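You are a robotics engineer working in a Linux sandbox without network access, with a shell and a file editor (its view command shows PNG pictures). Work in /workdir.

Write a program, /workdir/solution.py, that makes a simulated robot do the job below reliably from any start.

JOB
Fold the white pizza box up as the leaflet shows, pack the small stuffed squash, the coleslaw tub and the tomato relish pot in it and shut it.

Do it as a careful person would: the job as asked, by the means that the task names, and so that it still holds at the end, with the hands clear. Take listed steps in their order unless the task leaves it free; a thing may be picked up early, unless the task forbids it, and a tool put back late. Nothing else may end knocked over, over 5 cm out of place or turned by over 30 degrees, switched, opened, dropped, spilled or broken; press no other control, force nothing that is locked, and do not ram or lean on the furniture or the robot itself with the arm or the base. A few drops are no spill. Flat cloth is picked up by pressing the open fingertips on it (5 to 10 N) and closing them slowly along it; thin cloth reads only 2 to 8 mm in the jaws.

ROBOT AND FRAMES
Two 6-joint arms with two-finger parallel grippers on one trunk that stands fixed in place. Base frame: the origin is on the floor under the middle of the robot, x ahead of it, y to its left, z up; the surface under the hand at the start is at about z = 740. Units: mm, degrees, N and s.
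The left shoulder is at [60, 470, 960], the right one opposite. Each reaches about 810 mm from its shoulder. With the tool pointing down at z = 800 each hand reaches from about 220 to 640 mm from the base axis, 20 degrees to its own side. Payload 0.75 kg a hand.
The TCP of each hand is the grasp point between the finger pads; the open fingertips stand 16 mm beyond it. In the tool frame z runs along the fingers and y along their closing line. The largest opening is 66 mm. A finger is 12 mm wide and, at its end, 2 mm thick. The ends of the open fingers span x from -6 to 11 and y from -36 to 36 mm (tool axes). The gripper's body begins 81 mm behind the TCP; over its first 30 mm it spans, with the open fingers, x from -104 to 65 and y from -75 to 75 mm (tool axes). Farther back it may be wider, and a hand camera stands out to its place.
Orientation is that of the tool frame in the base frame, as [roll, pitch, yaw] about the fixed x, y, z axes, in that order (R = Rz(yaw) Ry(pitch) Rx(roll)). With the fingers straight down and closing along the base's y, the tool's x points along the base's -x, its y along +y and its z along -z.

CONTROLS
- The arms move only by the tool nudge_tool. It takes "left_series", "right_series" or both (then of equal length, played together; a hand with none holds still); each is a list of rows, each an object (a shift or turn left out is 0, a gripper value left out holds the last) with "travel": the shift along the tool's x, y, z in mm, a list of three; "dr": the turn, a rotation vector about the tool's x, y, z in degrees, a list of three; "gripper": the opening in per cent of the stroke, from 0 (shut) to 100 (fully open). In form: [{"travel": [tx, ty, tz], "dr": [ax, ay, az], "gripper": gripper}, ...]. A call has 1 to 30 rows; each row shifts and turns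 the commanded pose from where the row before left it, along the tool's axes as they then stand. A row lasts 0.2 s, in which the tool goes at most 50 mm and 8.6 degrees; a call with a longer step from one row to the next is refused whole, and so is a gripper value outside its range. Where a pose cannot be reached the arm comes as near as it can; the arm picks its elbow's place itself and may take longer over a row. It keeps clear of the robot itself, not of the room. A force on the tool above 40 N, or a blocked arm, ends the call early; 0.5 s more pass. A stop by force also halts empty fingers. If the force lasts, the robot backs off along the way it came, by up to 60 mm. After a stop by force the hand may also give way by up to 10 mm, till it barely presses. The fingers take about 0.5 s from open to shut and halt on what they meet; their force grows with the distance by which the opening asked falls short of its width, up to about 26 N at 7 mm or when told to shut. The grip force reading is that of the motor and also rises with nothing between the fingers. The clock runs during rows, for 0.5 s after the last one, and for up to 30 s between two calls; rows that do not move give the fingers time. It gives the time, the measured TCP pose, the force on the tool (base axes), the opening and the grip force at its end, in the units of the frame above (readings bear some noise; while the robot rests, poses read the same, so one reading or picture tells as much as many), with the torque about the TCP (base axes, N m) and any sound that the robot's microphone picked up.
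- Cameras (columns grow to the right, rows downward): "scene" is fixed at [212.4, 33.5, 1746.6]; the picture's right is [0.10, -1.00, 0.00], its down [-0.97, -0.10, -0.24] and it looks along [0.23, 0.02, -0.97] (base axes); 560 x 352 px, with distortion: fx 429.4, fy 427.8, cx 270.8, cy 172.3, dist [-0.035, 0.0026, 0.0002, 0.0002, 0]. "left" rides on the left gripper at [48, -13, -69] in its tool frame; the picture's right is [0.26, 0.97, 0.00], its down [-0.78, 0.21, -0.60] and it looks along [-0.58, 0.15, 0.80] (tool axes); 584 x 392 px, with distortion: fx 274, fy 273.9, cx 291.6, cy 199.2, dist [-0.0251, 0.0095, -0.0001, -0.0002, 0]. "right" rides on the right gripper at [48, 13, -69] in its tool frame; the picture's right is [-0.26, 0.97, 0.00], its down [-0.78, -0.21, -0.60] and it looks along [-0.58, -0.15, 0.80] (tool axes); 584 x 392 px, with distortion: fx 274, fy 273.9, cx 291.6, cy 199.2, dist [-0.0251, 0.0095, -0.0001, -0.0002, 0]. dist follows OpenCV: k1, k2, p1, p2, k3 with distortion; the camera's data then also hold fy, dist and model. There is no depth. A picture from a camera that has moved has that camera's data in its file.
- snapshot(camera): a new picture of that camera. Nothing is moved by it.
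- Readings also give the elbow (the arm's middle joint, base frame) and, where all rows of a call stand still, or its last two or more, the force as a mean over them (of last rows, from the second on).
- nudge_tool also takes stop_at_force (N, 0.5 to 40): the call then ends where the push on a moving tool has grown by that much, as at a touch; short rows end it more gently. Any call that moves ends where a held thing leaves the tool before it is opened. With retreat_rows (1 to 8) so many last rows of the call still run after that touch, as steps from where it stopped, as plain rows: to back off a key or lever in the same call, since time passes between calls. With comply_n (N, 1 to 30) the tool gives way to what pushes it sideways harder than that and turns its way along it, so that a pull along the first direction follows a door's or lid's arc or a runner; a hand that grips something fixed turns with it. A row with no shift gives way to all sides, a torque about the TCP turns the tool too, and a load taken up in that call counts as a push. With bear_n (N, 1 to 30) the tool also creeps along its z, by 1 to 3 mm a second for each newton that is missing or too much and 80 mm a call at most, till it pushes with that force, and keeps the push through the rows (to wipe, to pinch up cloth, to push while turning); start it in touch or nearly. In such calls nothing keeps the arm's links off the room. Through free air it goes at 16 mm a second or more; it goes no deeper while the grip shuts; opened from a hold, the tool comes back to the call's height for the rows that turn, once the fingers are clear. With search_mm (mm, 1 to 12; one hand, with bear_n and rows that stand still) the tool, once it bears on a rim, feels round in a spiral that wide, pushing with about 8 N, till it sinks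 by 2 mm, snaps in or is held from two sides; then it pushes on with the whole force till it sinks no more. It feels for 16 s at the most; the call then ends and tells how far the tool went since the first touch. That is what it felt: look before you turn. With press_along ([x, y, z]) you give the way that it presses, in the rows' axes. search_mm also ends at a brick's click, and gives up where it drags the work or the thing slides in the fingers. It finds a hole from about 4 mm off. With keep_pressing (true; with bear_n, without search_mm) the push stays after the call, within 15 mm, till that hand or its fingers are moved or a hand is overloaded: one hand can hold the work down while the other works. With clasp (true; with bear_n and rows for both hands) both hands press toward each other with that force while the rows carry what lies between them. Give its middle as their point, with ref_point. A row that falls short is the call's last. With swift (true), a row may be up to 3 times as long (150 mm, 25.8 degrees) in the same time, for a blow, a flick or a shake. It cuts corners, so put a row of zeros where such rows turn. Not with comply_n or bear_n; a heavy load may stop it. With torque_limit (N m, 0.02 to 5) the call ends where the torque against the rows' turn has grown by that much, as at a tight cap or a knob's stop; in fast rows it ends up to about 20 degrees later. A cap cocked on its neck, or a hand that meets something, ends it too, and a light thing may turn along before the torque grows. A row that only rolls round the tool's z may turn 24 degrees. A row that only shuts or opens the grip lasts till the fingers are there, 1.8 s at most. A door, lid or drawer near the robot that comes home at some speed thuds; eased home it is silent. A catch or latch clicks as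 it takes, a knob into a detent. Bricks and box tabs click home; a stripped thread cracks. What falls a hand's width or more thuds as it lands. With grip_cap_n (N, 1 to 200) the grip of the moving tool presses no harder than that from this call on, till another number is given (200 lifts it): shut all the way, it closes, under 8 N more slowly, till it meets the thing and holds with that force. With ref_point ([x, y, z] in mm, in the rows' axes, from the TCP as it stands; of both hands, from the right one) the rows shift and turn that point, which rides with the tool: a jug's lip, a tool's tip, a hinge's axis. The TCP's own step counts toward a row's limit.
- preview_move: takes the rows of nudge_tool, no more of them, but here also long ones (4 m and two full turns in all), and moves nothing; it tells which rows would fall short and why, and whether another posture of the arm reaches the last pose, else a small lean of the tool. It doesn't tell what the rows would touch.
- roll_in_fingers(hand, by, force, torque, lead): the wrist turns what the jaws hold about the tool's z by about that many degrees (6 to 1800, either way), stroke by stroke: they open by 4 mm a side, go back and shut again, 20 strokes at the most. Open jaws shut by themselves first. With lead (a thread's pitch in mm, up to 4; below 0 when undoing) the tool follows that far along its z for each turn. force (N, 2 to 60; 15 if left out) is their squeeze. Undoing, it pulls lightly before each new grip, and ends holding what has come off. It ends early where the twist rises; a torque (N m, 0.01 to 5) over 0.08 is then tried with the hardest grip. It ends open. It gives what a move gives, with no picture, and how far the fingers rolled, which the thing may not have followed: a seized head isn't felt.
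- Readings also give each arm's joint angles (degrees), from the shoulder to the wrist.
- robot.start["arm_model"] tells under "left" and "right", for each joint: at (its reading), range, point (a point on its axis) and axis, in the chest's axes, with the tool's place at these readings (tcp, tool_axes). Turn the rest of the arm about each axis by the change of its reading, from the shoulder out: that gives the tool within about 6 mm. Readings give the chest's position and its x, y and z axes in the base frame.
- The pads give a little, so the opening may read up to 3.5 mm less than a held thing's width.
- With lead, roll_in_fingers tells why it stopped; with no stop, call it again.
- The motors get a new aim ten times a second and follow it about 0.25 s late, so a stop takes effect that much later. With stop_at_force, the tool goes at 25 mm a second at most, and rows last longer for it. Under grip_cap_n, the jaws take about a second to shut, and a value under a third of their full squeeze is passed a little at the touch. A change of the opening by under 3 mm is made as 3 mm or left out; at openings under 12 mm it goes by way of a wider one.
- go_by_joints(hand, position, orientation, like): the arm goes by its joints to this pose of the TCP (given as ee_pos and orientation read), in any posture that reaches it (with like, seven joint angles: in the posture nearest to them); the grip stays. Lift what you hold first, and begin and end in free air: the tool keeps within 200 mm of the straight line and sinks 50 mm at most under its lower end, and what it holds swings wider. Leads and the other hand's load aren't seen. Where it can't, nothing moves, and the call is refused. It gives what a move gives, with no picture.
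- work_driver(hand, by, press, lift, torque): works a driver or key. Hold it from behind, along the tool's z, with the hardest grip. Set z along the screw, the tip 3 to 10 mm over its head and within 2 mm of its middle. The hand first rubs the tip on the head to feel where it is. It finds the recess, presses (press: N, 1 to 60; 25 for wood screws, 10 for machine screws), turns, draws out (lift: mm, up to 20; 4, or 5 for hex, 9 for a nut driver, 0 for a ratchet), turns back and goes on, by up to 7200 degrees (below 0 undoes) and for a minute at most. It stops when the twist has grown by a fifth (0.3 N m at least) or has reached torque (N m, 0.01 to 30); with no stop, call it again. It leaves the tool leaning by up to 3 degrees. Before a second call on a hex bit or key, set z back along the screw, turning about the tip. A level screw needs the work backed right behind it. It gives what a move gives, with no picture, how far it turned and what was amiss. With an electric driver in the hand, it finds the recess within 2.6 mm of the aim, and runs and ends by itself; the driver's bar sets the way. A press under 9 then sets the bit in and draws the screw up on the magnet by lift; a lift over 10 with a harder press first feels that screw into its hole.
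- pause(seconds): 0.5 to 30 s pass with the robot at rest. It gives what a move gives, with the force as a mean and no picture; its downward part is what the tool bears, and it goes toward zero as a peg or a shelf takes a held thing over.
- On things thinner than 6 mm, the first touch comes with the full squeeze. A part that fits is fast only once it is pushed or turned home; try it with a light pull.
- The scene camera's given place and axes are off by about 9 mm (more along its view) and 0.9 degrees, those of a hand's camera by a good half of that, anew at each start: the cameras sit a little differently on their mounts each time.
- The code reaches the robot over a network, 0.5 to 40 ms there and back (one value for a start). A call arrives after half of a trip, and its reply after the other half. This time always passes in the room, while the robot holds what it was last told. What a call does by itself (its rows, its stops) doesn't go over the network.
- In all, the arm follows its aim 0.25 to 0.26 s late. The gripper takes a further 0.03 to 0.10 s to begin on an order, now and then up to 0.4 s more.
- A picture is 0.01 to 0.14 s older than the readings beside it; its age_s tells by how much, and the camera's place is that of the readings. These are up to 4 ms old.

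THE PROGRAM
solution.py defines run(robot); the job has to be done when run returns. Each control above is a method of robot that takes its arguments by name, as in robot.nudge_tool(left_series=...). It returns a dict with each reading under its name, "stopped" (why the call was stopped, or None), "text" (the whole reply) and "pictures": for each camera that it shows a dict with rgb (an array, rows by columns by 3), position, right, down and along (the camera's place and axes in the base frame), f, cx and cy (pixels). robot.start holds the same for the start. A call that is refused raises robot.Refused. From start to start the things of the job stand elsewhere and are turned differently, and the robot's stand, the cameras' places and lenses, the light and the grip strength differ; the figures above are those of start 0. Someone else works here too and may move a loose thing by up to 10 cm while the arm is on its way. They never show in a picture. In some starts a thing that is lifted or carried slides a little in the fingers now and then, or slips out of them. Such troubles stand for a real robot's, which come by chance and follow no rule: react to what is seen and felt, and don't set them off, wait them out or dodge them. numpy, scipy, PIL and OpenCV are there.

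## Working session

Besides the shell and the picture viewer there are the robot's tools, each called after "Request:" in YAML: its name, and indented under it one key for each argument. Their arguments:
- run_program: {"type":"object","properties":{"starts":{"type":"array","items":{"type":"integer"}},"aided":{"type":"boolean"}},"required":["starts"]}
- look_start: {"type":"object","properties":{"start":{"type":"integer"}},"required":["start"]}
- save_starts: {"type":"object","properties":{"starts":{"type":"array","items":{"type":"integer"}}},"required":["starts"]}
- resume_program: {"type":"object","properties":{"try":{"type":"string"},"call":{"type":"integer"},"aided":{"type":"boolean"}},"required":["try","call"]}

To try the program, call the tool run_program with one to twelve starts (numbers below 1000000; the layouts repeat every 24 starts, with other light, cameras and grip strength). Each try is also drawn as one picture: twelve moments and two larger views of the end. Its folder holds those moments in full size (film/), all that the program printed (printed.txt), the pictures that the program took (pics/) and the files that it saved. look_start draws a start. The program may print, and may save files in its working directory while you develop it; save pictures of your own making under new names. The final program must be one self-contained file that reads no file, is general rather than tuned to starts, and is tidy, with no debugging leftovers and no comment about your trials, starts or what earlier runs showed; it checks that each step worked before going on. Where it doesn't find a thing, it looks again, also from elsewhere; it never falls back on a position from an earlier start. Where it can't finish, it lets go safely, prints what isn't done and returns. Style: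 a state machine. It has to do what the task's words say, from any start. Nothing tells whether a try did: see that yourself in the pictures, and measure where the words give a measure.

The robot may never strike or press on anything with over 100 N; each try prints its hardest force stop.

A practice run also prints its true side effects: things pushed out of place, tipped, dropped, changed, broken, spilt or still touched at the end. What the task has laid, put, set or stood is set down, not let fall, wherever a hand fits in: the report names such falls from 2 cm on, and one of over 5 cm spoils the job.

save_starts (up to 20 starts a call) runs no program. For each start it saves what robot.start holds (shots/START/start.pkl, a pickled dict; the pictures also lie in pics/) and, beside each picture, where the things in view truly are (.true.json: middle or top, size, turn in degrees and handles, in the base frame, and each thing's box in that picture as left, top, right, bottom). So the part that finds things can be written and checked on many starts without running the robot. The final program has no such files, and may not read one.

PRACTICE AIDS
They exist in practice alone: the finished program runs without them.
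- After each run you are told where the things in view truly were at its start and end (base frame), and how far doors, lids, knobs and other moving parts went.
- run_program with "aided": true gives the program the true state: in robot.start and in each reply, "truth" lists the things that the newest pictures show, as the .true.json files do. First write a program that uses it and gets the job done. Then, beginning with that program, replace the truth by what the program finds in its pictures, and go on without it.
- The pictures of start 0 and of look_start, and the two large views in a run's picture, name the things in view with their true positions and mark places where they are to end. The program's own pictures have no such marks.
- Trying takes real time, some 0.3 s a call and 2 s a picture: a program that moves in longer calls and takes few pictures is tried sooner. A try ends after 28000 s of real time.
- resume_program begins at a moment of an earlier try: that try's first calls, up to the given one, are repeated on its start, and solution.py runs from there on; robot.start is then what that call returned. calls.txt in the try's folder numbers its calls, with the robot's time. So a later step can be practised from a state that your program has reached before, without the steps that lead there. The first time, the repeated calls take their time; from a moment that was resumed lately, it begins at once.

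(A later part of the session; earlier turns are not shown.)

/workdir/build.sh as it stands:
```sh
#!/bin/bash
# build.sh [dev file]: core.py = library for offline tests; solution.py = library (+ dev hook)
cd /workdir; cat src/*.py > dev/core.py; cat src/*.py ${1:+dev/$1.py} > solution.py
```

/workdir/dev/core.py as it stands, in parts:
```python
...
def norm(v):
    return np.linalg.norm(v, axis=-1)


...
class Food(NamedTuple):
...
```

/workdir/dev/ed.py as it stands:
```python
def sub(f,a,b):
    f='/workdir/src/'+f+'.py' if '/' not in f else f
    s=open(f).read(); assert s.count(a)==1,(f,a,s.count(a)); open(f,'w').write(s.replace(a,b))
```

View /workdir/v/m.png

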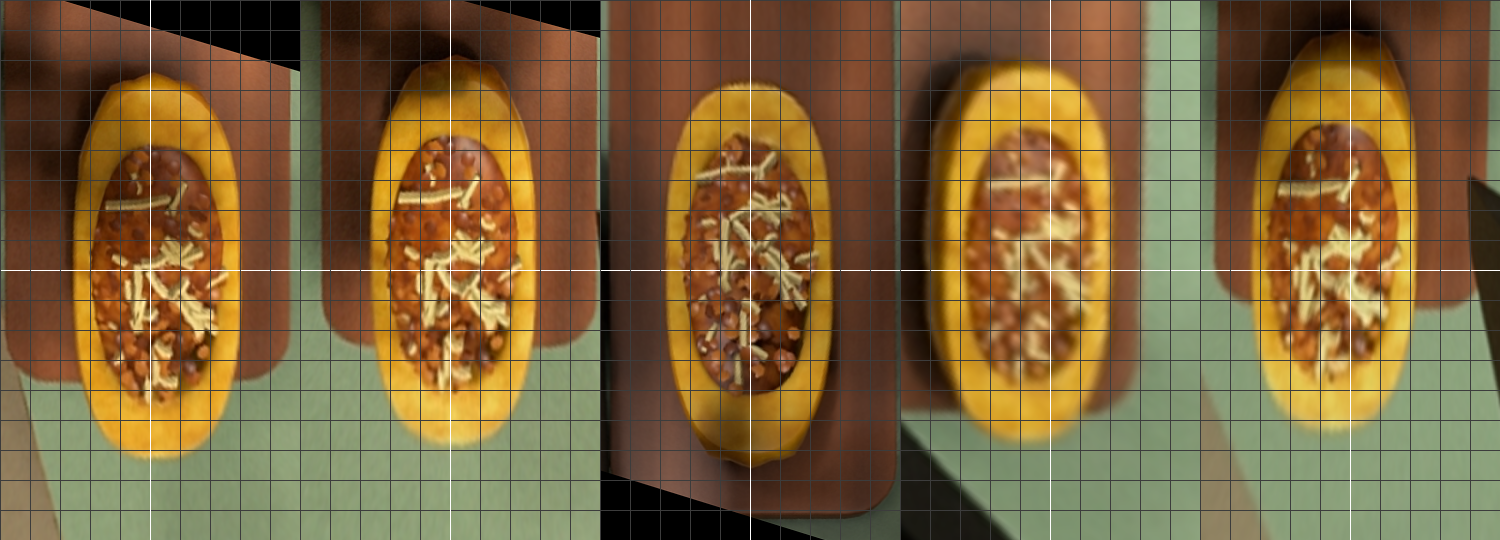

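```bash
cd /workdir/dev; cat > _f.py <<'E'
from ed import sub
sub('i_pack','''    # By how far a side faces the camera, how far below the top and inside the widest girth its silhouette runs.
    RIM = (-.1, .2), (0, 5), (0, 0)
    BELLY = (-.5, 0, 1), (5, 8, 14), (0, 0, 0)
    POWER = .3''','''    # By how much a side faces the camera, how far below the top its silhouette runs.
    RIM, BELLY = ((-.1, .2), (0, 5)), ((.05, .4), (7.5, 17))
    POWER = .16''')
sub('i_pack','''        knots, drops, shrinks = self.BELLY if self.food.oblong else self.RIM
        return points - Z * np.interp(facing, knots, drops) - normals * np.interp(facing, knots, shrinks), normals''',
'''        return points - Z * np.interp(facing, *(self.BELLY if self.food.oblong else self.RIM)), normals''')
sub('i_pack','Food("squash", 57, 126, 37','Food("squash", 55, 123, 37')
sub('i_pack','''from near by, a lid's size also tells how far off it is''','''from near by, the size also tells how far off it is''')
sub('i_pack','''(norm(foot - self.view.eye) < 350 and not self.food.oblong)]''','''(norm(foot - self.view.eye) < 350)]''')
E
python3 _f.py; cd ..; ./build.sh hook; cd dev;  F=squash python3 sp.py 090_start0 090_start12 090_start14 090_start22
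```

```text
090_start0 115 squash [56.0, 125.0, 37.0] 0.87 err [-1.3 -2.8  2.9] along -3.1 range 154 elev 45
090_start12 113 squash [56.0, 125.0, 37.0] 0.82 err [-5.8 -1.8  1.8] along -5.9 range 157 elev 38
090_start14 140 squash [56.0, 125.0, 37.0] 0.93 err [-3.7  0.3  5.2] along -6.3 range 153 elev 46
090_start22 139 squash [56.0, 125.0, 37.0] 0.29 err [-40.5  26.    0. ] along -22.1 range 369 elev 55
090_start22 140 squash [56.0, 125.0, 37.0] 0.89 err [-9.  3.  0.] along -5.9 range 388 elev 52
090_start22 148 squash [56.0, 125.0, 37.0] 0.80 err [-8.5  1.5  0. ] along -5.5 range 183 elev 31
```

View /workdir/v/m.png

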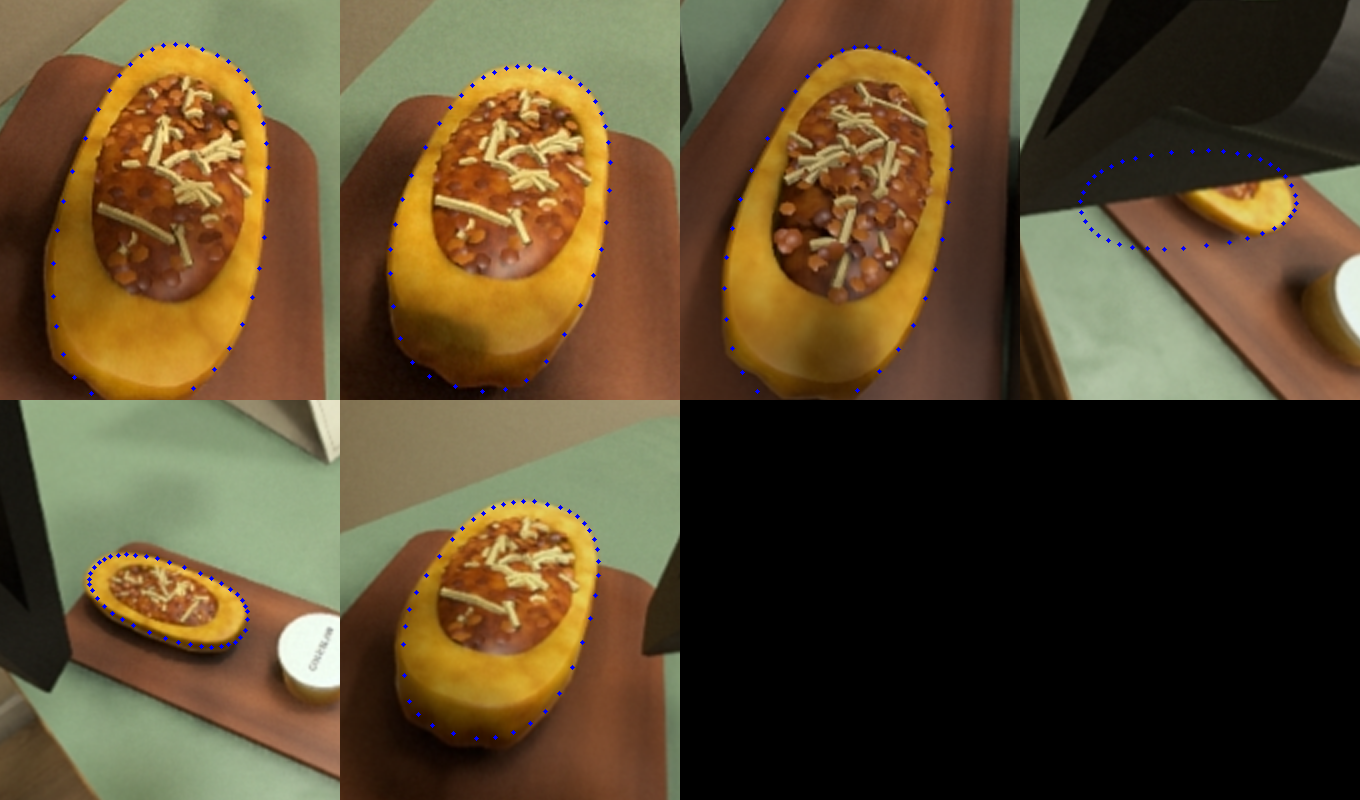

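```bash
cd /workdir; cat src/f_work.py src/j_main.py
```

```text
# ---------------------------------------------------------------- the workplace

# Doubts for a look: of the box's place and yaw, and of the camera's height and tilt.
HELD, NUDGED, LOST = (6, 2, .5, .5), (14, 4, 2, .5), (50, 14, 2, .5)
ENOUGH, AMPLE = 25, 50  # mm to spare
# Places for a look at the box: heading from the arm's own, distance, height, tilt and roll.
VIEWPOINTS = ((30, 130, 170, -10, 0), (-30, 100, 170, -10, 0), (90, 100, 150, 0, 0), (40, 0, 95, 0, -35), (-50, 0, 95, 0, 35),
              (-90, 60, 150, 0, 0), (0, 160, 130, 15, 0), (30, 170, 140, 20, -20), (0, 130, 100, 25, 25),
              (-30, 170, 140, 20, 20), (-15, 130, 100, 25, -25), (0, 210, 180, 0, 0), (15, 220, 160, 5, -25))


class Step:
    """Something to do to the box. For planning it names its hands' key waypoints, by side, in the box's frame."""
    keys = more_keys = {}
    spots = ()  # where fingertips bear, which has to be on the table

    def margin(self, work, places):
        margins = [work.room.leeway(work.hands[side], ways, places) for side, ways in (*self.keys.items(), *self.more_keys.items())]
        if self.spots:
            margins.append(work.room.footing(self.spots, places) + 12)
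        return np.min(margins, 0)


class Drag(Step):
    """Press on the middle of the flat blank and draw it over the table."""
    PRESS, STEERS = 9, False

    def __init__(self, heading):
        self.way = Way(vec(0, -72, CARD), lean(heading, 0))
        self.keys, self.spots = {1: [self.way]}, [self.way.point]

    def carry(self, work, path):
        hand = work.right
        work.approach(hand, self.way.shifted(Z * 80))
        work.glide(hand, work.placed([self.way.shifted(Z * 8)]))
        work.touch(hand, self.way._replace(push=-Z * self.PRESS))
        onward = unit(np.gradient([box.centre for box in path], axis=0) + 1e-6)
        work.move(hand, [self.way.placed(box)._replace(push=self.PRESS * (.45 * pull - Z)) for box, pull in zip(path, onward)], step=25)
        work.box = path[-1]
        work.withdraw(hand, [self.way, self.way.shifted(Z * 80)])


class Slide(Step):
    """Pinch a wall that stands and steer the box by it."""
    STEERS = True

    def __init__(self, point, across):
        self.way = Way(point, frame(-Z, across), 24)
        self.keys = {1: [self.way, self.way.shifted(Z * 60)]}

    def carry(self, work, path):
        hand, above = work.right, self.way.shifted(Z * 60)._replace(width=OPEN)
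        pinched = self.way._replace(width=4, grip=0)
        work.park([work.left], work.ceiling())
        work.approach(hand, above)
        work.home_in(hand, work.placed([self.way.shifted(Z * 34)]), within=2.5)
        work.glide(hand, work.placed([self.way]))
        work.move(hand, work.placed([pinched] * 3), grip_cap_n=200)
        if 1 < hand.opening < 12:
            work.move(hand, [pinched.shifted(Z).placed(box) for box in path], step=25)
            work.box = path[-1]
        work.withdraw(hand, [self.way.shifted(Z)] * 2 + [self.way.shifted(Z * 34), above])


class Workplace(Body):
    """The robot together with what it knows of the box and the room."""

    def __init__(self, robot):
        super().__init__(robot)
        self.box = Box(vec(420, -150, TABLE), 0)
        self.room = self.scene_camera = None
        self.setbacks = 0  # in a row; each leads to another of the options for a step
        self.items, self.packed, self.misses = {}, {}, []  # foods on the table, where packed ones stood, false sightings

    # -- seeing

    def scene_view(self, picture):
        given = vec(*picture["position"]), squared_up(np.array([picture[k] for k in ("right", "down", "along")]).T)
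        return View(picture, *(self.scene_camera or given), self.box.centre)

    @staticmethod
    def hand_view(hand, picture, joints=None):
        (tcp, axes), (eye, lens) = hand.pose(joints), hand.camera
        return View(picture, tcp + axes @ eye, axes @ lens, tcp)

    def fit(self, view, doubts):
        """The best fit to a view, searched for ever more widely until one is convincing; None without a good one."""
        raised = CARRIED @ np.abs(self.box.angles) > 8
        expected, fits = self.box._replace(doubts=np.maximum(self.box.doubts, np.where(raised, 2, .7))), []
        for doubt in doubts:
            fits.append(locate(view, expected, doubt))
            if fits[-1].good() and fits[-1].share > .75:
                break
        return max((fit for fit in fits if fit.good()), key=lambda fit: fit.score, default=None)

    def see(self, hand, doubts=(NUDGED, LOST)):
        """Bring the box, and the hand's height and tilt, up to date from its camera; tells whether that worked."""
        view = self.hand_view(hand, self.picture(hand.name))
        fit = self.fit(view, doubts)
        if fit:
            self.box = fit.box
            hand.raised(fit.view.pivot[2] - view.pivot[2])
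            hand.twist = fit.view.axes @ view.axes.T @ hand.twist
        return fit

    def align(self, hand):
        """Make a hand agree with the other one about where the box is."""
        known = self.box
        if self.see(hand):
            tcp = hand.pose()[0]
            apart = known.at(*self.box.local(tcp)) - tcp
            if norm(apart) > 15:
                raise Setback("the box was not where it had been")
            hand.amends, hand.twist = hand.amends + apart, known.axes @ self.box.axes.T @ hand.twist
            self.box = self.box._replace(centre=known.centre, yaw=known.yaw)

    def decide(self, hand, shapes):
        """Of the shapes that the box may now have, take the one that the pictures bear out best."""
        self.box = shapes[0]
        for way in [None, *itertools.islice(self.viewpoints(hand, max(map(self.ceiling, shapes))), 3)]:
            if way:
                self.travel(hand, way, max(map(self.ceiling, shapes)))
            view, fits = self.hand_view(hand, self.picture(hand.name)), []
            for self.box in shapes:
                fits.append(self.fit(view, [NUDGED]))
            best = max(filter(None, fits), key=lambda fit: fit.score, default=None)
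            if best and best.share > .72 and best.score > 25:
                self.box = best.box
                return
        self.box = shapes[0]
        self.find(hand)

    def see_from_above(self):
        """Look for the box with the fixed camera, with both hands out of the way."""
        self.park(self.hands.values(), self.ceiling())
        picture = self.picture("scene")
        return self.fit(self.scene_view(picture), [(14, 4, 10, 1), (110, 24, 10, 1)]), picture

    def viewpoints(self, hand, top=0):
        """Waypoints from which a hand sees the box from different sides, with its wrist in different postures."""
        target = self.box.at(0, -30, 0)
        bearing, top = atand(*(target - SHOULDER[hand.side])[1::-1]), max(top, self.ceiling())
        for swing, back, height, tilt, roll in VIEWPOINTS:
            heading = bearing + swing * hand.side
            ahead = vec(cosd(heading), sind(heading), 0)
            way = Way(target - back * ahead + Z * max(height, top + 10), turn(ahead * roll * hand.side) @ lean(heading, tilt))
            clear = self.room is None or self.room.clearance(hull_of(way)).min() > 15
            if clear and hand.spare(way.tcp()[None], way.axes[None]) > 8 and way.point[0] > PLATFORM_FRONT + 50:
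                yield way

    def find(self, hand, unsure=()):
        """Look for the box from other viewpoints, then from above, until it is found and these creases are known."""
        for way in itertools.islice(self.viewpoints(hand), 3):
            self.travel(hand, way, self.ceiling())
            if self.see(hand) and all(self.box.doubts[panel] < 4 for panel in unsure):
                return
        fit = self.see_from_above()[0]
        if not fit:
            self.box = self.box._replace(doubts=np.where(self.box.angles > 5, np.maximum(self.box.doubts, 8), 2))
            raise Setback("the box is not to be seen")
        self.box = fit.box

    def spot(self, hand, food, near, reach):
        """Look for a food with a hand's camera, and note where it stands."""
        view = self.hand_view(hand, self.picture(hand.name))
        return self.note(view, Spotter(view, food).best(vec(*near[:2], TABLE + BOARD), reach, self.shunned(food)), .55)

    def shunned(self, food):
        return self.misses + [self.box.at(*other.packed().foot) for other in self.packed if other != food]

    def note(self, view, item, least):
        """Take a likely sighting as known, standing in the box, on the bare table or on the board."""
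        if item.score < least:
            return None
        around = view.pixels(item.seated(TABLE).foot + Spotter.ROUND * (item.food.width / 2 + 12))
        bare = np.mean(view.sample(view.green, around[None]) > .55) > .4
        boxed = np.all(np.abs(self.box.local(item.foot)[:2]) < (SIDE_X, WALL_Y))
        self.items[item.food] = item.seated(TABLE + (CARD if boxed else 0 if bare else BOARD))
        return self.items[item.food]

    def lose(self, food):
        self.items.pop(food, None)

    def find_food(self, foods):
        """Look for these foods from above, then with the hands' cameras across the table."""
        self.park(self.hands.values(), self.ceiling())
        view = self.scene_view(self.picture("scene"))
        for food in foods:
            self.note(view, Spotter(view, food).best(vec(480, 40, TABLE + BOARD), 400, self.shunned(food)), .8)
        for side, heading in ((-1, -25), (-1, -55), (-1, 0), (1, 55), (1, 25)):
            if all(food in self.items for food in foods):
                return
            hand, ahead = self.hands[side], vec(cosd(heading), sind(heading), 0)
            self.travel(hand, Way(SHOULDER[side] + 370 * ahead + Z * 30, lean(heading, -5)), 250)
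            for food in set(foods) - set(self.items):
                self.spot(hand, food, SHOULDER[side] + 500 * ahead, 240)
        if any(food not in self.items for food in foods):
            self.misses = []
            raise Setback("some of the food is not to be seen")

    # -- calibration

    def survey(self):
        """Find the blank, calibrate the right arm and the fixed camera on it, and map the table."""
        self.scene_camera = None
        before = self.see_from_above()[0]
        if not before:
            self.box = self.box.moved(self.box.axes @ vec(0, 40, 0))
            self.find(self.right)
            raise Setback("the box is not to be seen from above")
        self.box = before.box
        views = self.calibrate(self.right)
        known, self.box = self.box, before.box
        after, picture = self.see_from_above()
        if not after or norm(after.box.centre - before.box.centre) > 6:
            raise Setback("the box was moved")
        view, self.box = after.view.carried(after.box, known), known
        self.scene_camera = view.eye, view.axes
        self.room = Room(known, views + [view, self.scene_view(self.robot.start["pictures"]["scene"])])

    def calibrate(self, hand):
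        """Find a camera's mount and its arm's joint offsets from pictures of the box. Returns their views."""
        shots = []
        for way in itertools.islice(self.viewpoints(hand), 6):
            self.travel(hand, way, max(self.ceiling(), 95))
            shots.append((hand.joints, self.picture(hand.name)))
        agreed, camera = max((camera_mount(hand.side, picture) for _, picture in shots),
                             key=lambda result: result[0], default=(0, None))
        if agreed < .7:
            raise Setback(f"the {hand.name} fingers are not to be made out")
        hand.camera, sightings = camera, []
        for joints, picture in shots:
            view = self.hand_view(hand, picture, joints)
            expected = self.box._replace(doubts=np.minimum(self.box.doubts, 1.5))
            fit = max((locate(view.nudged(0, tilt), expected, (16, 3, 6, 3))
                       for tilt in itertools.product((-4, 0, 4), repeat=2)), key=lambda fit: fit.score)
            fit = refine(fit.view, fit.box._replace(angles=expected.angles, doubts=expected.doubts / 2), fit.box,
                         (30, 10, 30, 10), (4, 3, 2))
            if fit.good():
                sightings.append((joints, fit))
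        if len(sightings) < 3:
            raise Setback(f"the {hand.name} camera does not show the box well enough")
        self.box = hand.calibrate(sightings, self.box, known=self.room is not None)
        return [fit.view.carried(fit.box, self.box) for _, fit in sightings]

    # -- working at the box

    def placed(self, ways):
        return [way.placed(self.box) for way in ways]

    def ceiling(self, box=None):
        """A height at which the fingertips pass over the box and the food."""
        return max(75, outline_of(box or self.box)[:, 2].max() + 22)

    def approach(self, hand, way):
        """Take a hand to a waypoint over the box and look there."""
        aimed = way.placed(self.box)
        self.travel(hand, aimed, self.ceiling())
        if not self.see(hand):
            self.find(hand)
            self.travel(hand, aimed, self.ceiling())
        if norm(way.placed(self.box).point - aimed.point) > 22:
            raise Setback("the box was not where it had been")

    def withdraw(self, hand, ways, bent=()):
        """Leave the box along the waypoints and look at what has become of it, and of these creases."""
        ways = self.placed(ways)
        if not self.move(hand, ways + ways[-1:], free=True):
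            self.glide(hand, ways[-1:] * 2)
        if not self.see(hand) or any(self.box.doubts[panel] > 4 for panel in bent):
            self.find(hand, bent)

    def expect(self, panel, angle, beside=()):
        """Allow for a crease having been bent to rest at about this angle, or less, and for its neighbours yielding."""
        before = self.box.angles[panel]
        self.box = self.box.bent(panel, (before + 3 * angle) / 4, 4 + .4 * abs(angle - before))
        for other in beside:
            self.box = self.box.bent(other, self.box.angles[other], 5)

    def touch(self, hand, way):
        """Press a fingertip on the card at a waypoint, which tells the hand's true height."""
        way = way.placed(self.box)
        self.move(hand, [way._replace(push=NOWHERE), way])
        hand.raised(way.point[2] - hand.tip(way.finger)[2])

    # -- planning

    def margins(self, options, places):
        return np.array([step.margin(self, places) for step in options])

    def choose(self, tasks, later=()):
        """A step that has room for one of the tasks, each a list of options. The box is moved if there is none."""
        for _ in range(4):
            margins = [self.margins(options, Places.of(self.box))[:, 0] for options in tasks]
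            best = max(margin.max() for margin in margins)
            if best >= ENOUGH or not self.make_room(tasks, later, best):
                break
        if best < 0:
            return None
        options, margin = next(pair for pair in zip(tasks, margins) if pair[1].max() >= min(best, ENOUGH))
        ranked = [index for index in np.argsort(-np.minimum(margin, AMPLE), kind="stable") if margin[index] >= min(best, ENOUGH)]
        return options[ranked[self.setbacks % len(ranked)]]

    def carriers(self):
        """The ways in which the box can be moved in its present shape."""
        angles = self.box.angles
        walls = [(vec(sx * (SIDE_X + 27 * cosd(angles[side])), y, 28), X) for sx, side in SIDES.items()
                 if angles[side] > 65 for y in ((40,) if angles[BACK] > 15 else (0, -40, 40))]
        if front_locked(self.box):
            walls += [(vec(x, WALL_Y - 3, 28), Y) for x in (-10, -55)]
        return ([Slide(point, across * way_round) for point, across in walls for way_round in (1, -1)]
                + [Drag(heading) for heading in (90, 0, -90) if angles[BACK] < 15])

    def make_room(self, tasks, later, margin):
        """Move the box toward where the tasks have more room than this margin; tells whether there is such a place."""
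        carriers = self.carriers()
        places = Places.around(self.box, any(carrier.STEERS for carrier in carriers))
        berth = self.room.berth(self.box, places)
        passable = berth > min(0, berth[0] - 3)
        places, berth = places.some(passable), berth[passable]
        count = len(berth)
        effort, previous = self.roads(carriers, places)
        now, afterwards = ([np.clip(self.margins(options, places).max(0), -20, AMPLE) for options in group]
                           for group in (tasks, later))
        best = np.max(now, 0)
        remote = np.maximum(norm((places.centres - (400, -170, TABLE)) * (1.5, 1, 1)) - 130, 0)
        worth = (2 * best + .3 * sum(now) + .25 * sum(afterwards) + .5 * np.minimum(berth, 30)
                 - .035 * effort[:count] - .12 * remote)
        worth[(best < max(margin, 0) + 6) | (berth < 0)] = -np.inf
        if not np.isfinite(worth.max()):
            return False
        nodes = [worth.argmax()]
        while previous[nodes[0]] > 0:
            nodes.insert(0, previous[nodes[0]])
        leg = places.some(np.array(list(itertools.takewhile(lambda node: node >= count, nodes))) % count)
        for values in (*leg, *leg):
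            values[1:-1] = (values[:-2] + values[1:-1] + values[2:]) / 3
        carriers[nodes[0] // count - 1].carry(self, [self.box._replace(centre=centre, yaw=yaw) for centre, yaw in zip(*leg)])
        return True

    def roads(self, carriers, places):
        """The least effort to get the box to each place, and the way there. Each carrier adds a layer of nodes."""
        count, (a, b, apart) = len(places.yaws), places.neighbours()
        links = []
        for layer, (carrier, margin) in enumerate(zip(carriers, self.margins(carriers, places)), 1):
            strain, held = 1 + np.clip(30 - margin, 0, 25) / 10, np.flatnonzero(margin > 8)
            road = (margin[a] > 8) & (margin[b] > 8) & (carrier.STEERS | (np.abs(places.yaws[a] - places.yaws[b]) < 1))
            links += [(held, held + layer * count, (130 if carrier.STEERS else 190) + 30 * strain[held]),
                      (a[road] + layer * count, b[road] + layer * count, 1 + (apart * (strain[a] + strain[b]) / 2)[road])]
        first, second, effort = map(np.concatenate, zip(*links))
        graph = csr_matrix((effort, (first, second)), shape=(count * (len(carriers) + 1),) * 2)
        return csgraph.dijkstra(graph, directed=False, indices=0, return_predecessors=True)


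# ---------------------------------------------------------------- the job

class Job:
    """The state machine. A state looks at what is left to do, does one piece of it and names the state that follows."""

    PATIENCE = 18

    def __init__(self, robot):
        self.work = Workplace(robot)

    def run(self, state="survey"):
        visits = collections.Counter()
        while state != "done":
            visits[state] += 1
            if visits[state] > self.PATIENCE:
                print(f"Not done: the job got no further than '{state.replace('_', ' ')}'.")
                break
            try:
                state = getattr(self, state)()
                self.work.setbacks = 0
            except (Setback, self.work.robot.Refused) as trouble:
                print(f"{state.replace('_', ' ')}: {trouble}")
                visits[state] += 1
                self.work.setbacks += 1
                self.work.let_go()

    def step(self, tasks, later=()):
        """Carry out a step for one of the tasks; tells whether there was any."""
        if tasks:
            step = self.work.choose(tasks, later)
            if not step:
                raise Setback("there is no room to work at the box")
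            step.carry_out(self.work)
        return bool(tasks)

    def strokes(self, creases, kind=Stroke):
        """Tasks for the creases that do not stand yet, the most advanced first."""
        angles = self.work.box.angles
        return [kind.options(crease) for crease in sorted(creases, key=lambda crease: -angles[crease.panel])
                if angles[crease.panel] + angles[INNER] * (crease.panel == TOP) < crease.rest]

    def orbits(self, kind, corners):
        return [kind.options(corner) for corner in corners if self.work.box.angles[EARS[corner]] < kind.REST - 12]

    def survey(self):
        self.work.survey()
        return "raise_sides"

    def raise_sides(self):
        return "raise_sides" if self.step(self.strokes(SIDE_CREASES), self.orbits(Orbit, EARS)) else "turn_ears"

    def turn_ears(self):
        return "turn_ears" if self.step(self.orbits(Orbit, EARS), [Lock.options()]) else "crease_roll"

    def crease_roll(self):
        return "crease_roll" if self.step(self.strokes([ROLL_CREASE]), [Lock.options()]) else "raise_front"

    def raise_front(self):
        return "raise_front" if self.step(self.strokes([WALL_CREASE], WallStroke), [Lock.options()]) else "set_front"

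    def set_front(self):
        self.step([WallStroke.options(UPRIGHT_CREASE)], [Lock.options()])
        return "lock_front" if self.work.box.angles[FRONT] > UPRIGHT_CREASE.rest else "raise_front"

    def lock_front(self):
        if not front_locked(self.work.box):
            self.step([Lock.options()])
        return "square_ears" if front_locked(self.work.box) else "raise_front"

    def square_ears(self):
        tasks = self.orbits(SecondOrbit, [(-1, -1), (1, -1)])
        return "square_ears" if self.step(tasks, self.strokes(LID_CREASES)) else "bend_flaps"

    def bend_flaps(self):
        later = [RaiseLid.options(self.work.box)]
        return "bend_flaps" if self.step(self.strokes(LID_CREASES), later) else "raise_lid"

    def raise_lid(self):
        if lid_angle(self.work.box) > 62:
            return "pack"
        self.step([RaiseLid.options(self.work.box)])
        return "raise_lid"

    def pack(self):
        work = self.work
        left = [food for food in FOODS if food not in work.packed]
        if not left:
            return "tuck_lid"
        if any(food not in work.items for food in left):
            work.find_food([food for food in left if food not in work.items])
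        tasks = [task for task in (Pack.options(work, work.items[food]) for food in left) if task]
        steps = (work.choose([task], tasks[index + 1:]) for index, task in enumerate(tasks))
        step = next(filter(None, steps), None) or Fetch.option(work, work.items[left[0]])
        if not step:
            work.lose(left[0])
            raise Setback(f"the {left[0].name} is out of reach")
        step.carry_out(work)
        return "pack"

    def tuck_lid(self):
        if lid_angle(self.work.box) > 145:
            return "press_lid"
        self.step([[Clasp(self.work.box)]])
        return "tuck_lid"

    def press_lid(self):
        angle = lid_angle(self.work.box)
        if angle > 174 or angle <= 145:
            return "clear_hands" if angle > 145 else "tuck_lid"
        self.step([Press.options()])
        return "press_lid"

    def clear_hands(self):
        self.work.park(self.work.hands.values(), self.work.ceiling())
        print("The box is folded, packed and shut.")
        return "done"


def run(robot):
    Job(robot).run()
```

```bash
cd /workdir; cat src/b_arm.py
```

```text
# ---------------------------------------------------------------- arms

OPEN = 66.0
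UPPER_ARM, FOREARM, HAND_LENGTH, ELBOW_OFFSET = 305.94, 300.0, 200.0, 11.31
SHOULDER = {1: vec(60, -470, 960), -1: vec(60, 470, 960)}
JOINT_LOW = vec(-174, -103, 25, -174, 8, -174)
JOINT_HIGH = vec(174, 69, 176, 174, 125, 174)
BACKLASH = vec(.14, .66, .4, .1, .2, .15)
COMPLIANCE = vec(.8, .17, .3, .6, .25, 1.5)  # degrees per N m
PLATFORM_FRONT, PLATFORM_TOP = 172.0, 842.0
HULL = np.array([(x, y * s, z) for x, y, z in [(3, 36, 15), (0, 49, -30), (0, 58, -55), (0, 76, -81), (40, 53, -81),
                                                (57, 10, -81), (-40, 53, -81), (-104, 35, -105), (-104, 35, -160),
                                                (70, 50, -160)] for s in (-1, 1)], float)


def off_platform(points):
    """How far points are from the platform that the robot stands on."""
    return np.maximum(points[..., 0] - PLATFORM_FRONT, 3 * (points[..., 2] - PLATFORM_TOP))


def fingertip(finger, width):
    """End of a finger (+1 or -1 along the tool's y, 0 midway) in the tool frame."""
    return vec(3.1, finger * width / 2, 14.6)


def nominal_mount(side):
    """Place and axes (right, down, along) of a hand's camera in the tool frame."""
    axes = np.array([[-.259 * side, .966, 0], [-.776, -.208 * side, -.596], [-.576, -.154 * side, .803]])
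    return vec(48, 13 * side, -69), squared_up(axes.T)


class Way(NamedTuple):
    """A waypoint: where a fingertip is to be, and how the hand stands and pushes there."""
    point: np.ndarray
    axes: np.ndarray
    width: float = OPEN
    finger: int = 0
    push: np.ndarray = NOWHERE
    grip: float = None  # the opening to ask for, where it is less than the width held

    def tcp(self):
        return self.point - self.axes @ fingertip(self.finger, self.width)

    def shifted(self, by):
        return self._replace(point=self.point + by)

    def placed(self, box):
        """This waypoint of the box's frame in the room."""
        return self._replace(point=box.at(*self.point), axes=box.axes @ self.axes, push=box.axes @ self.push)


def forward(side, joints):
    q = np.moveaxis(joints, -1, 0)
    waist = about(2, side * q[0])
    elbow = SHOULDER[side] + UPPER_ARM * (waist @ about(1, q[1] + ELBOW_OFFSET))[..., 2]
    forearm = waist @ about(1, q[1] + q[2])
    axes = forearm @ about(2, side * q[3]) @ about(1, q[4]) @ about(2, side * q[5])
    return elbow + FOREARM * forearm[..., 2] + HAND_LENGTH * axes[..., 2], axes


def inverse(side, tcp, axes):
    """Joint angles for a pose or an array of poses; out of reach, the elbow comes out straight."""
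    wrist = tcp - HAND_LENGTH * axes[..., 2] - SHOULDER[side]
    waist = atand(wrist[..., 1], wrist[..., 0])
    c = np.clip((norm(wrist) ** 2 - UPPER_ARM ** 2 - FOREARM ** 2) / (2 * UPPER_ARM * FOREARM), -1, 1)
    bend = np.degrees(np.arccos(c))
    upper = atand(norm(wrist[..., :2]), wrist[..., 2]) - atand(FOREARM * sind(bend), UPPER_ARM + FOREARM * c)
    m = np.swapaxes(about(2, waist) @ about(1, upper + bend), -1, -2) @ axes
    return np.stack([side * waist, upper - ELBOW_OFFSET, bend + ELBOW_OFFSET,
                     side * atand(m[..., 1, 2], m[..., 0, 2]),
                     np.degrees(np.arccos(np.clip(m[..., 2, 2], -1, 1))),
                     side * atand(m[..., 2, 1], -m[..., 2, 0])], -1)


def sag(side, q, push):
    """How far the joints must be driven on for the fingertips to push with this force."""
    tcp = forward(side, q)[0]
    levers = np.array([forward(side, q + step)[0] - tcp for step in np.eye(6) * .01])
    return COMPLIANCE * (levers @ push) / 1000 / np.radians(.01)


class Aim(NamedTuple):
    """What a hand has been told."""
    joints: np.ndarray
    sent: tuple
    width: float
    grip: float
    play: np.ndarray = np.zeros(6)
    sag: np.ndarray = np.zeros(6)
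    push: np.ndarray = NOWHERE


class Hand:
    """One arm: its readings, its calibration and the rows that take it along waypoints."""

    def __init__(self, name, reading):
        self.name = name
        self.side = 1 if name == "right" else -1
        self.camera = nominal_mount(self.side)
        self.offsets, self.shift = np.zeros(6), NOWHERE
        self.calibrated = False
        self.amends, self.twist = NOWHERE, np.eye(3)  # what the last picture or touch adds to the calibration
        self.caution = 0  # reach that is given up after moves have fallen short
        self.read(reading)
        self.restart()

    def read(self, reading):
        self.reading = (vec(*reading[self.name + "_ee_pos"]),
                        Rotation.from_euler("xyz", reading[self.name + "_orientation"], degrees=True).as_matrix())
        self.opening = reading[self.name + "_opening"]
        self.force = vec(*reading[self.name + "_contact_force"])
        self.joints = inverse(self.side, *self.reading)

    def restart(self):
        """After a stop the robot takes the measured pose as its command."""
        self.aim = Aim(self.joints, self.reading, self.opening, self.opening)
        self.bias, self.bias_known = np.zeros(6), np.zeros(6, bool)

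    def pose(self, joints=None):
        tcp, axes = forward(self.side, (self.joints if joints is None else joints) + self.offsets)
        return tcp + self.shift + self.amends, self.twist @ axes

    def solve(self, tcp, axes):
        return inverse(self.side, tcp - self.shift - self.amends, self.twist.T @ axes) - self.offsets

    def spare(self, tcps, axes):
        """About how many mm the joints have to spare along a row of poses, or along each of many rows."""
        q = self.solve(tcps, axes)
        read_tcps, read_axes = forward(self.side, q)
        spare = np.minimum(np.minimum(q - JOINT_LOW, JOINT_HIGH - q) * [3, 6, 1.7, 2, 2, 2],
                           off_platform(read_tcps[..., None, :] + HULL @ np.swapaxes(read_axes, -1, -2)).min(-1)[..., None] - 2)
        return spare.min((-2, -1)) - self.caution - 500 * (np.abs(np.diff(q, axis=-2)).max((-2, -1), initial=0) > 150)

    def within_reach(self, way):
        """The waypoint, drawn toward the shoulder as far as the arm's length demands."""
        inward = unit((SHOULDER[self.side] - way.point) * [1, 1, 0])
        nearer = (way.shifted(inward * by) for by in range(0, 150, 6))
        return next((near for near in nearer if self.solve(near.tcp(), near.axes)[2] > JOINT_LOW[2] + 2), way)

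    def raised(self, by):
        """The hand has turned out to be so much higher than was thought."""
        self.amends = self.amends + Z * by

    def tip(self, finger=0):
        tcp, axes = self.pose()
        return tcp + axes @ fingertip(finger, self.opening)

    def here(self):
        """The present aim as a waypoint."""
        tcp, axes = self.pose(self.aim.joints)
        return Way(tcp + axes @ fingertip(0, self.aim.width), axes, self.aim.width,
                   grip=self.aim.grip if self.aim.grip < self.aim.width - 3 else None)

    def calibrate(self, sightings, box, known):
        """Fit the joints' offsets to pairs of joint readings and fits of a box that lay still. Returns that box.

        Unless its place is known, it is taken to lie where the readings put it on average.
        """
        relative = [(fit.box.local(fit.view.pivot), fit.box.axes.T @ fit.view.axes @ self.camera[1].T, 1 / max(fit.blur, 1.5))
                    for _, fit in sightings]
        read = np.mean([forward(self.side, joints)[0] for joints, _ in sightings], 0)

        def misfit(x):
            there, poses = box.moved(x[9:11], x[11]), [forward(self.side, joints + x[:6]) for joints, _ in sightings]
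            errors = [weight * np.append(there.at(*tcp) - pose[0] - x[6:9], 3 * rotvec(there.axes @ axes @ pose[1].T))
                      for (tcp, axes, weight), pose in zip(relative, poses)]
            away = np.mean([tcp for tcp, _ in poses], 0) + x[6:9] - read
            return np.concatenate([*errors, x[:6] / [1.5, 3, 3, 3, 3, 4], x[6:9] / 20, x[9:] * [1, 1, 4] if known else away[:2]])

        result = least_squares(misfit, np.zeros(12), loss="soft_l1", f_scale=1.5)
        if np.sqrt(np.mean(result.fun[:6 * len(sightings)] ** 2)) > 2.5:
            raise Setback(f"the {self.name} camera's pictures disagree")
        self.offsets, self.shift, self.calibrated = result.x[:6], result.x[6:9], True
        self.amends, self.twist = NOWHERE, np.eye(3)
        return box.moved(result.x[9:11], result.x[11])

    def learn_bias(self, gain=.6):
        """At rest in free air, what the joints lag by beyond their play is added to later commands."""
        if norm(self.force) < 9:
            lag, taken_up = inverse(self.side, *self.aim.sent) - self.joints - self.bias, np.abs(self.aim.play) > .95 * BACKLASH
            play = np.where(taken_up, self.aim.play, np.clip(lag, -BACKLASH, BACKLASH))
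            self.bias = self.bias + np.where(self.bias_known, gain, 1) * (lag - play)
            self.bias_known = self.bias_known | taken_up

    def close_in(self):
        """Have the next row drive the joints through their play to the aim."""
        self.learn_bias(1)
        short = self.aim.joints - self.joints
        self.aim = self.aim._replace(play=np.where(np.abs(short) > BACKLASH / 6 + .03, np.sign(short) * BACKLASH, self.aim.play))

    def settle(self, push):
        """Take the pose that the hand has got to as its aim, and what it was told beyond that as this push."""
        self.aim = self.aim._replace(joints=self.joints, push=push, sag=sag(self.side, self.joints, push))
        self.bias = inverse(self.side, *self.aim.sent) - self.joints - self.aim.play - self.aim.sag

    def rows(self, ways, step, swing):
        """Rows for the waypoints, each with the aim that holds after it."""
        aim, due, rows = self.aim, self.aim.grip, []
        for way in ways:
            start, (tcp, axes) = aim, self.pose(aim.joints)
            spin, point = rotvec(axes.T @ way.axes), tcp + axes @ fingertip(way.finger, aim.width)
            loaded = np.any(way.push) or np.any(aim.push)
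            count = max(norm(way.tcp() - tcp) / step, norm(spin) / swing, norm(way.push - aim.push) / 7,
                        abs(way.width - aim.width) / (11 if loaded else OPEN), 1)
            count = int(np.ceil(count - 1e-6))
            for u in np.arange(1, count + 1) / count:
                target = Way(point + u * (way.point - point), axes @ turn(spin * u),
                             start.width + u * (way.width - start.width), way.finger,
                             (1 - u) * start.push + u * way.push)
                row, aim = self._row(aim, target)
                aim = self._with_grip(row, aim, due if way.grip is None else way.grip, 3)
                due = target.width if way.grip is None else way.grip
                rows.append((row, aim))
        row = {"travel": [0, 0, 0]}
        aim = self._with_grip(row, aim, due, 2)
        return rows + [(row, aim)] * ("gripper" in row)

    def _row(self, aim, way):
        """One row, with the joints' play and sag under the push added to the command."""
        q = self.solve(way.tcp(), way.axes)
        beyond = np.maximum(JOINT_LOW - q, q - JOINT_HIGH)
        if np.any((beyond > 0) & (beyond > np.maximum(JOINT_LOW - aim.joints, aim.joints - JOINT_HIGH) + .2)):
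            raise Setback(f"the {self.name} arm does not reach there")
        give = sag(self.side, q, way.push) if np.any(way.push) else np.zeros(6)
        play = np.clip(aim.play + 1.5 * (q - aim.joints), -BACKLASH, BACKLASH)
        play = np.clip(play + 1.5 * (give - aim.sag), -BACKLASH, BACKLASH)
        tcp, axes = forward(self.side, q + give + play + self.bias)
        sent_tcp, sent_axes = aim.sent
        travel, spin = sent_axes.T @ (tcp - sent_tcp), rotvec(sent_axes.T @ axes)
        excess = max(1, norm(spin) / 8.5, norm(travel) / 49)
        travel, spin = travel / excess, spin / excess
        sent = sent_tcp + sent_axes @ travel, sent_axes @ turn(spin)
        return {"travel": travel.tolist(), "dr": spin.tolist()}, Aim(q, sent, way.width, aim.grip, play, give, way.push)

    @staticmethod
    def _with_grip(row, aim, opening, least):
        opening = OPEN if opening > OPEN - 3.5 else max(opening, 0)
        if abs(opening - aim.grip) < least:
            return aim
        row["gripper"] = float(100 * opening / OPEN)
        return aim._replace(grip=opening)


class Body:
    """Both hands and the robot's calls."""

    def __init__(self, robot):
        self.robot = robot
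        self.left, self.right = Hand("left", robot.start), Hand("right", robot.start)
        self.hands = {-1: self.left, 1: self.right}
        self.heard = ""

    def _take(self, reply):
        for hand in self.hands.values():
            hand.read(reply)
        self.heard += "".join(line for line in reply["text"].splitlines() if line.startswith("heard"))

    def wait(self, seconds):
        self._take(self.robot.pause(seconds=seconds))

    def picture(self, camera):
        return self.robot.snapshot(camera=camera)["pictures"][camera]

    def go(self, paths, step=35, swing=8, free=False, **options):
        """Take each hand along its waypoints; tells whether the move ran to its end."""
        series = {hand: hand.rows(ways, step, swing) for hand, ways in paths.items()}
        length = max(map(len, series.values()))
        for rows in series.values():
            rows += [({"travel": [0, 0, 0]}, rows[-1][1])] * (length - len(rows))
        for first in range(0, length, 30):
            parts = {hand: rows[first:first + 30] for hand, rows in series.items()}
            reply = self.robot.nudge_tool(**{hand.name + "_series": [row for row, _ in rows]
                                             for hand, rows in parts.items()}, **options)
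            self._take(reply)
            for hand, rows in parts.items():
                hand.aim = rows[-1][1]
            fell_short = "out of reach" in reply["text"]
            if reply["stopped"] or fell_short:
                for hand in parts:
                    hand.restart()
                    hand.caution += 4 * fell_short
                if fell_short:
                    raise Setback("a move fell short")
                return False
        if free:
            for hand in series:
                hand.learn_bias()
        return True

    def move(self, hand, ways, **options):
        return self.go({hand: ways}, **options)

    def bear(self, hand, ways, each=3, **options):
        """Waypoints under load, a few to a call, with the robot keeping up the downward push."""
        for first in range(0, len(ways), each):
            part = ways[first:first + each]
            press = -part[-1].push[2]
            keep = {"bear_n": float(press - 4), "press_along": (-part[len(part) // 2].axes[2]).tolist()}
            if not self.move(hand, part, swing=6, **(keep if press >= 18 and hand.aim.push[2] < -12 else {}), **options):
                return False
        return True

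    def glide(self, hand, ways, **options):
        """A move through free air, which nothing should stop."""
        if not self.move(hand, ways, free=True, **options):
            raise Setback(f"the {hand.name} hand met something")

    def home_in(self, hand, ways, within=1.5, **options):
        """Glide along the waypoints and take out what the hand then stands beside the last one."""
        self.glide(hand, ways, **options)
        for _ in range(2):
            if norm((hand.pose()[0] - ways[-1].tcp()) * [1, 1, .5]) > within and norm(hand.force) < 9:
                hand.close_in()
                self.move(hand, ways[-1:])

    def route(self, hand, way, height):
        """Waypoints up to a height above the table, over by the joints, and down to the waypoint."""
        start = hand.here()
        ends = [hand.within_reach(w.shifted(Z * max(0, TABLE + height - w.point[2]))) for w in (start, way)]
        first, last = (np.clip(hand.solve(w.tcp(), w.axes), JOINT_LOW + 1, JOINT_HIGH - 1) for w in ends)
        ways = []
        for u in np.linspace(0, 1, int(np.abs(last - first).max() / 20) + 2):
            tcp, axes = hand.pose(first + u * (last - first))
            point = tcp + axes @ fingertip(0, 0)
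            point[2] = max(point[2], min(ends[0].point[2], ends[1].point[2]) - 5)
            ways.append(hand.within_reach(start._replace(point=point, axes=axes)))
        return ways + [way]

    def travel(self, hand, way, height=80):
        if norm(hand.tip(way.finger) - way.point) > 60:
            hand.amends, hand.twist = NOWHERE, np.eye(3)
        self.glide(hand, self.route(hand, way, height) + [way], step=45)

    def park(self, hands, height):
        """Draw hands back in front of their shoulders, clear of the work and of the scene camera's view."""
        spots = {hand: Way(vec(330, -540 * hand.side, 990), lean(0, 0)) for hand in hands}
        paths = {hand: self.route(hand, way, height) for hand, way in spots.items() if norm(hand.tip() - way.point) > 40}
        if paths and not self.go(paths, step=45, free=True):
            raise Setback("a hand met something")

    def let_go(self):
        """Open the hands that are down at the work and draw them up out of it."""
        for hand in self.hands.values():
            way = hand.here()._replace(grip=None)
            if way.point[2] < TABLE + 230:
                opened = way._replace(width=min(OPEN, hand.opening + 25))
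                back = opened.shifted(-30 * way.axes[:, 2])
                try:
                    self.move(hand, [opened, opened, back, back.shifted(Z * 70), back.shifted(Z * 70)._replace(width=OPEN)], step=20)
                except (Setback, self.robot.Refused):
                    hand.restart()
```

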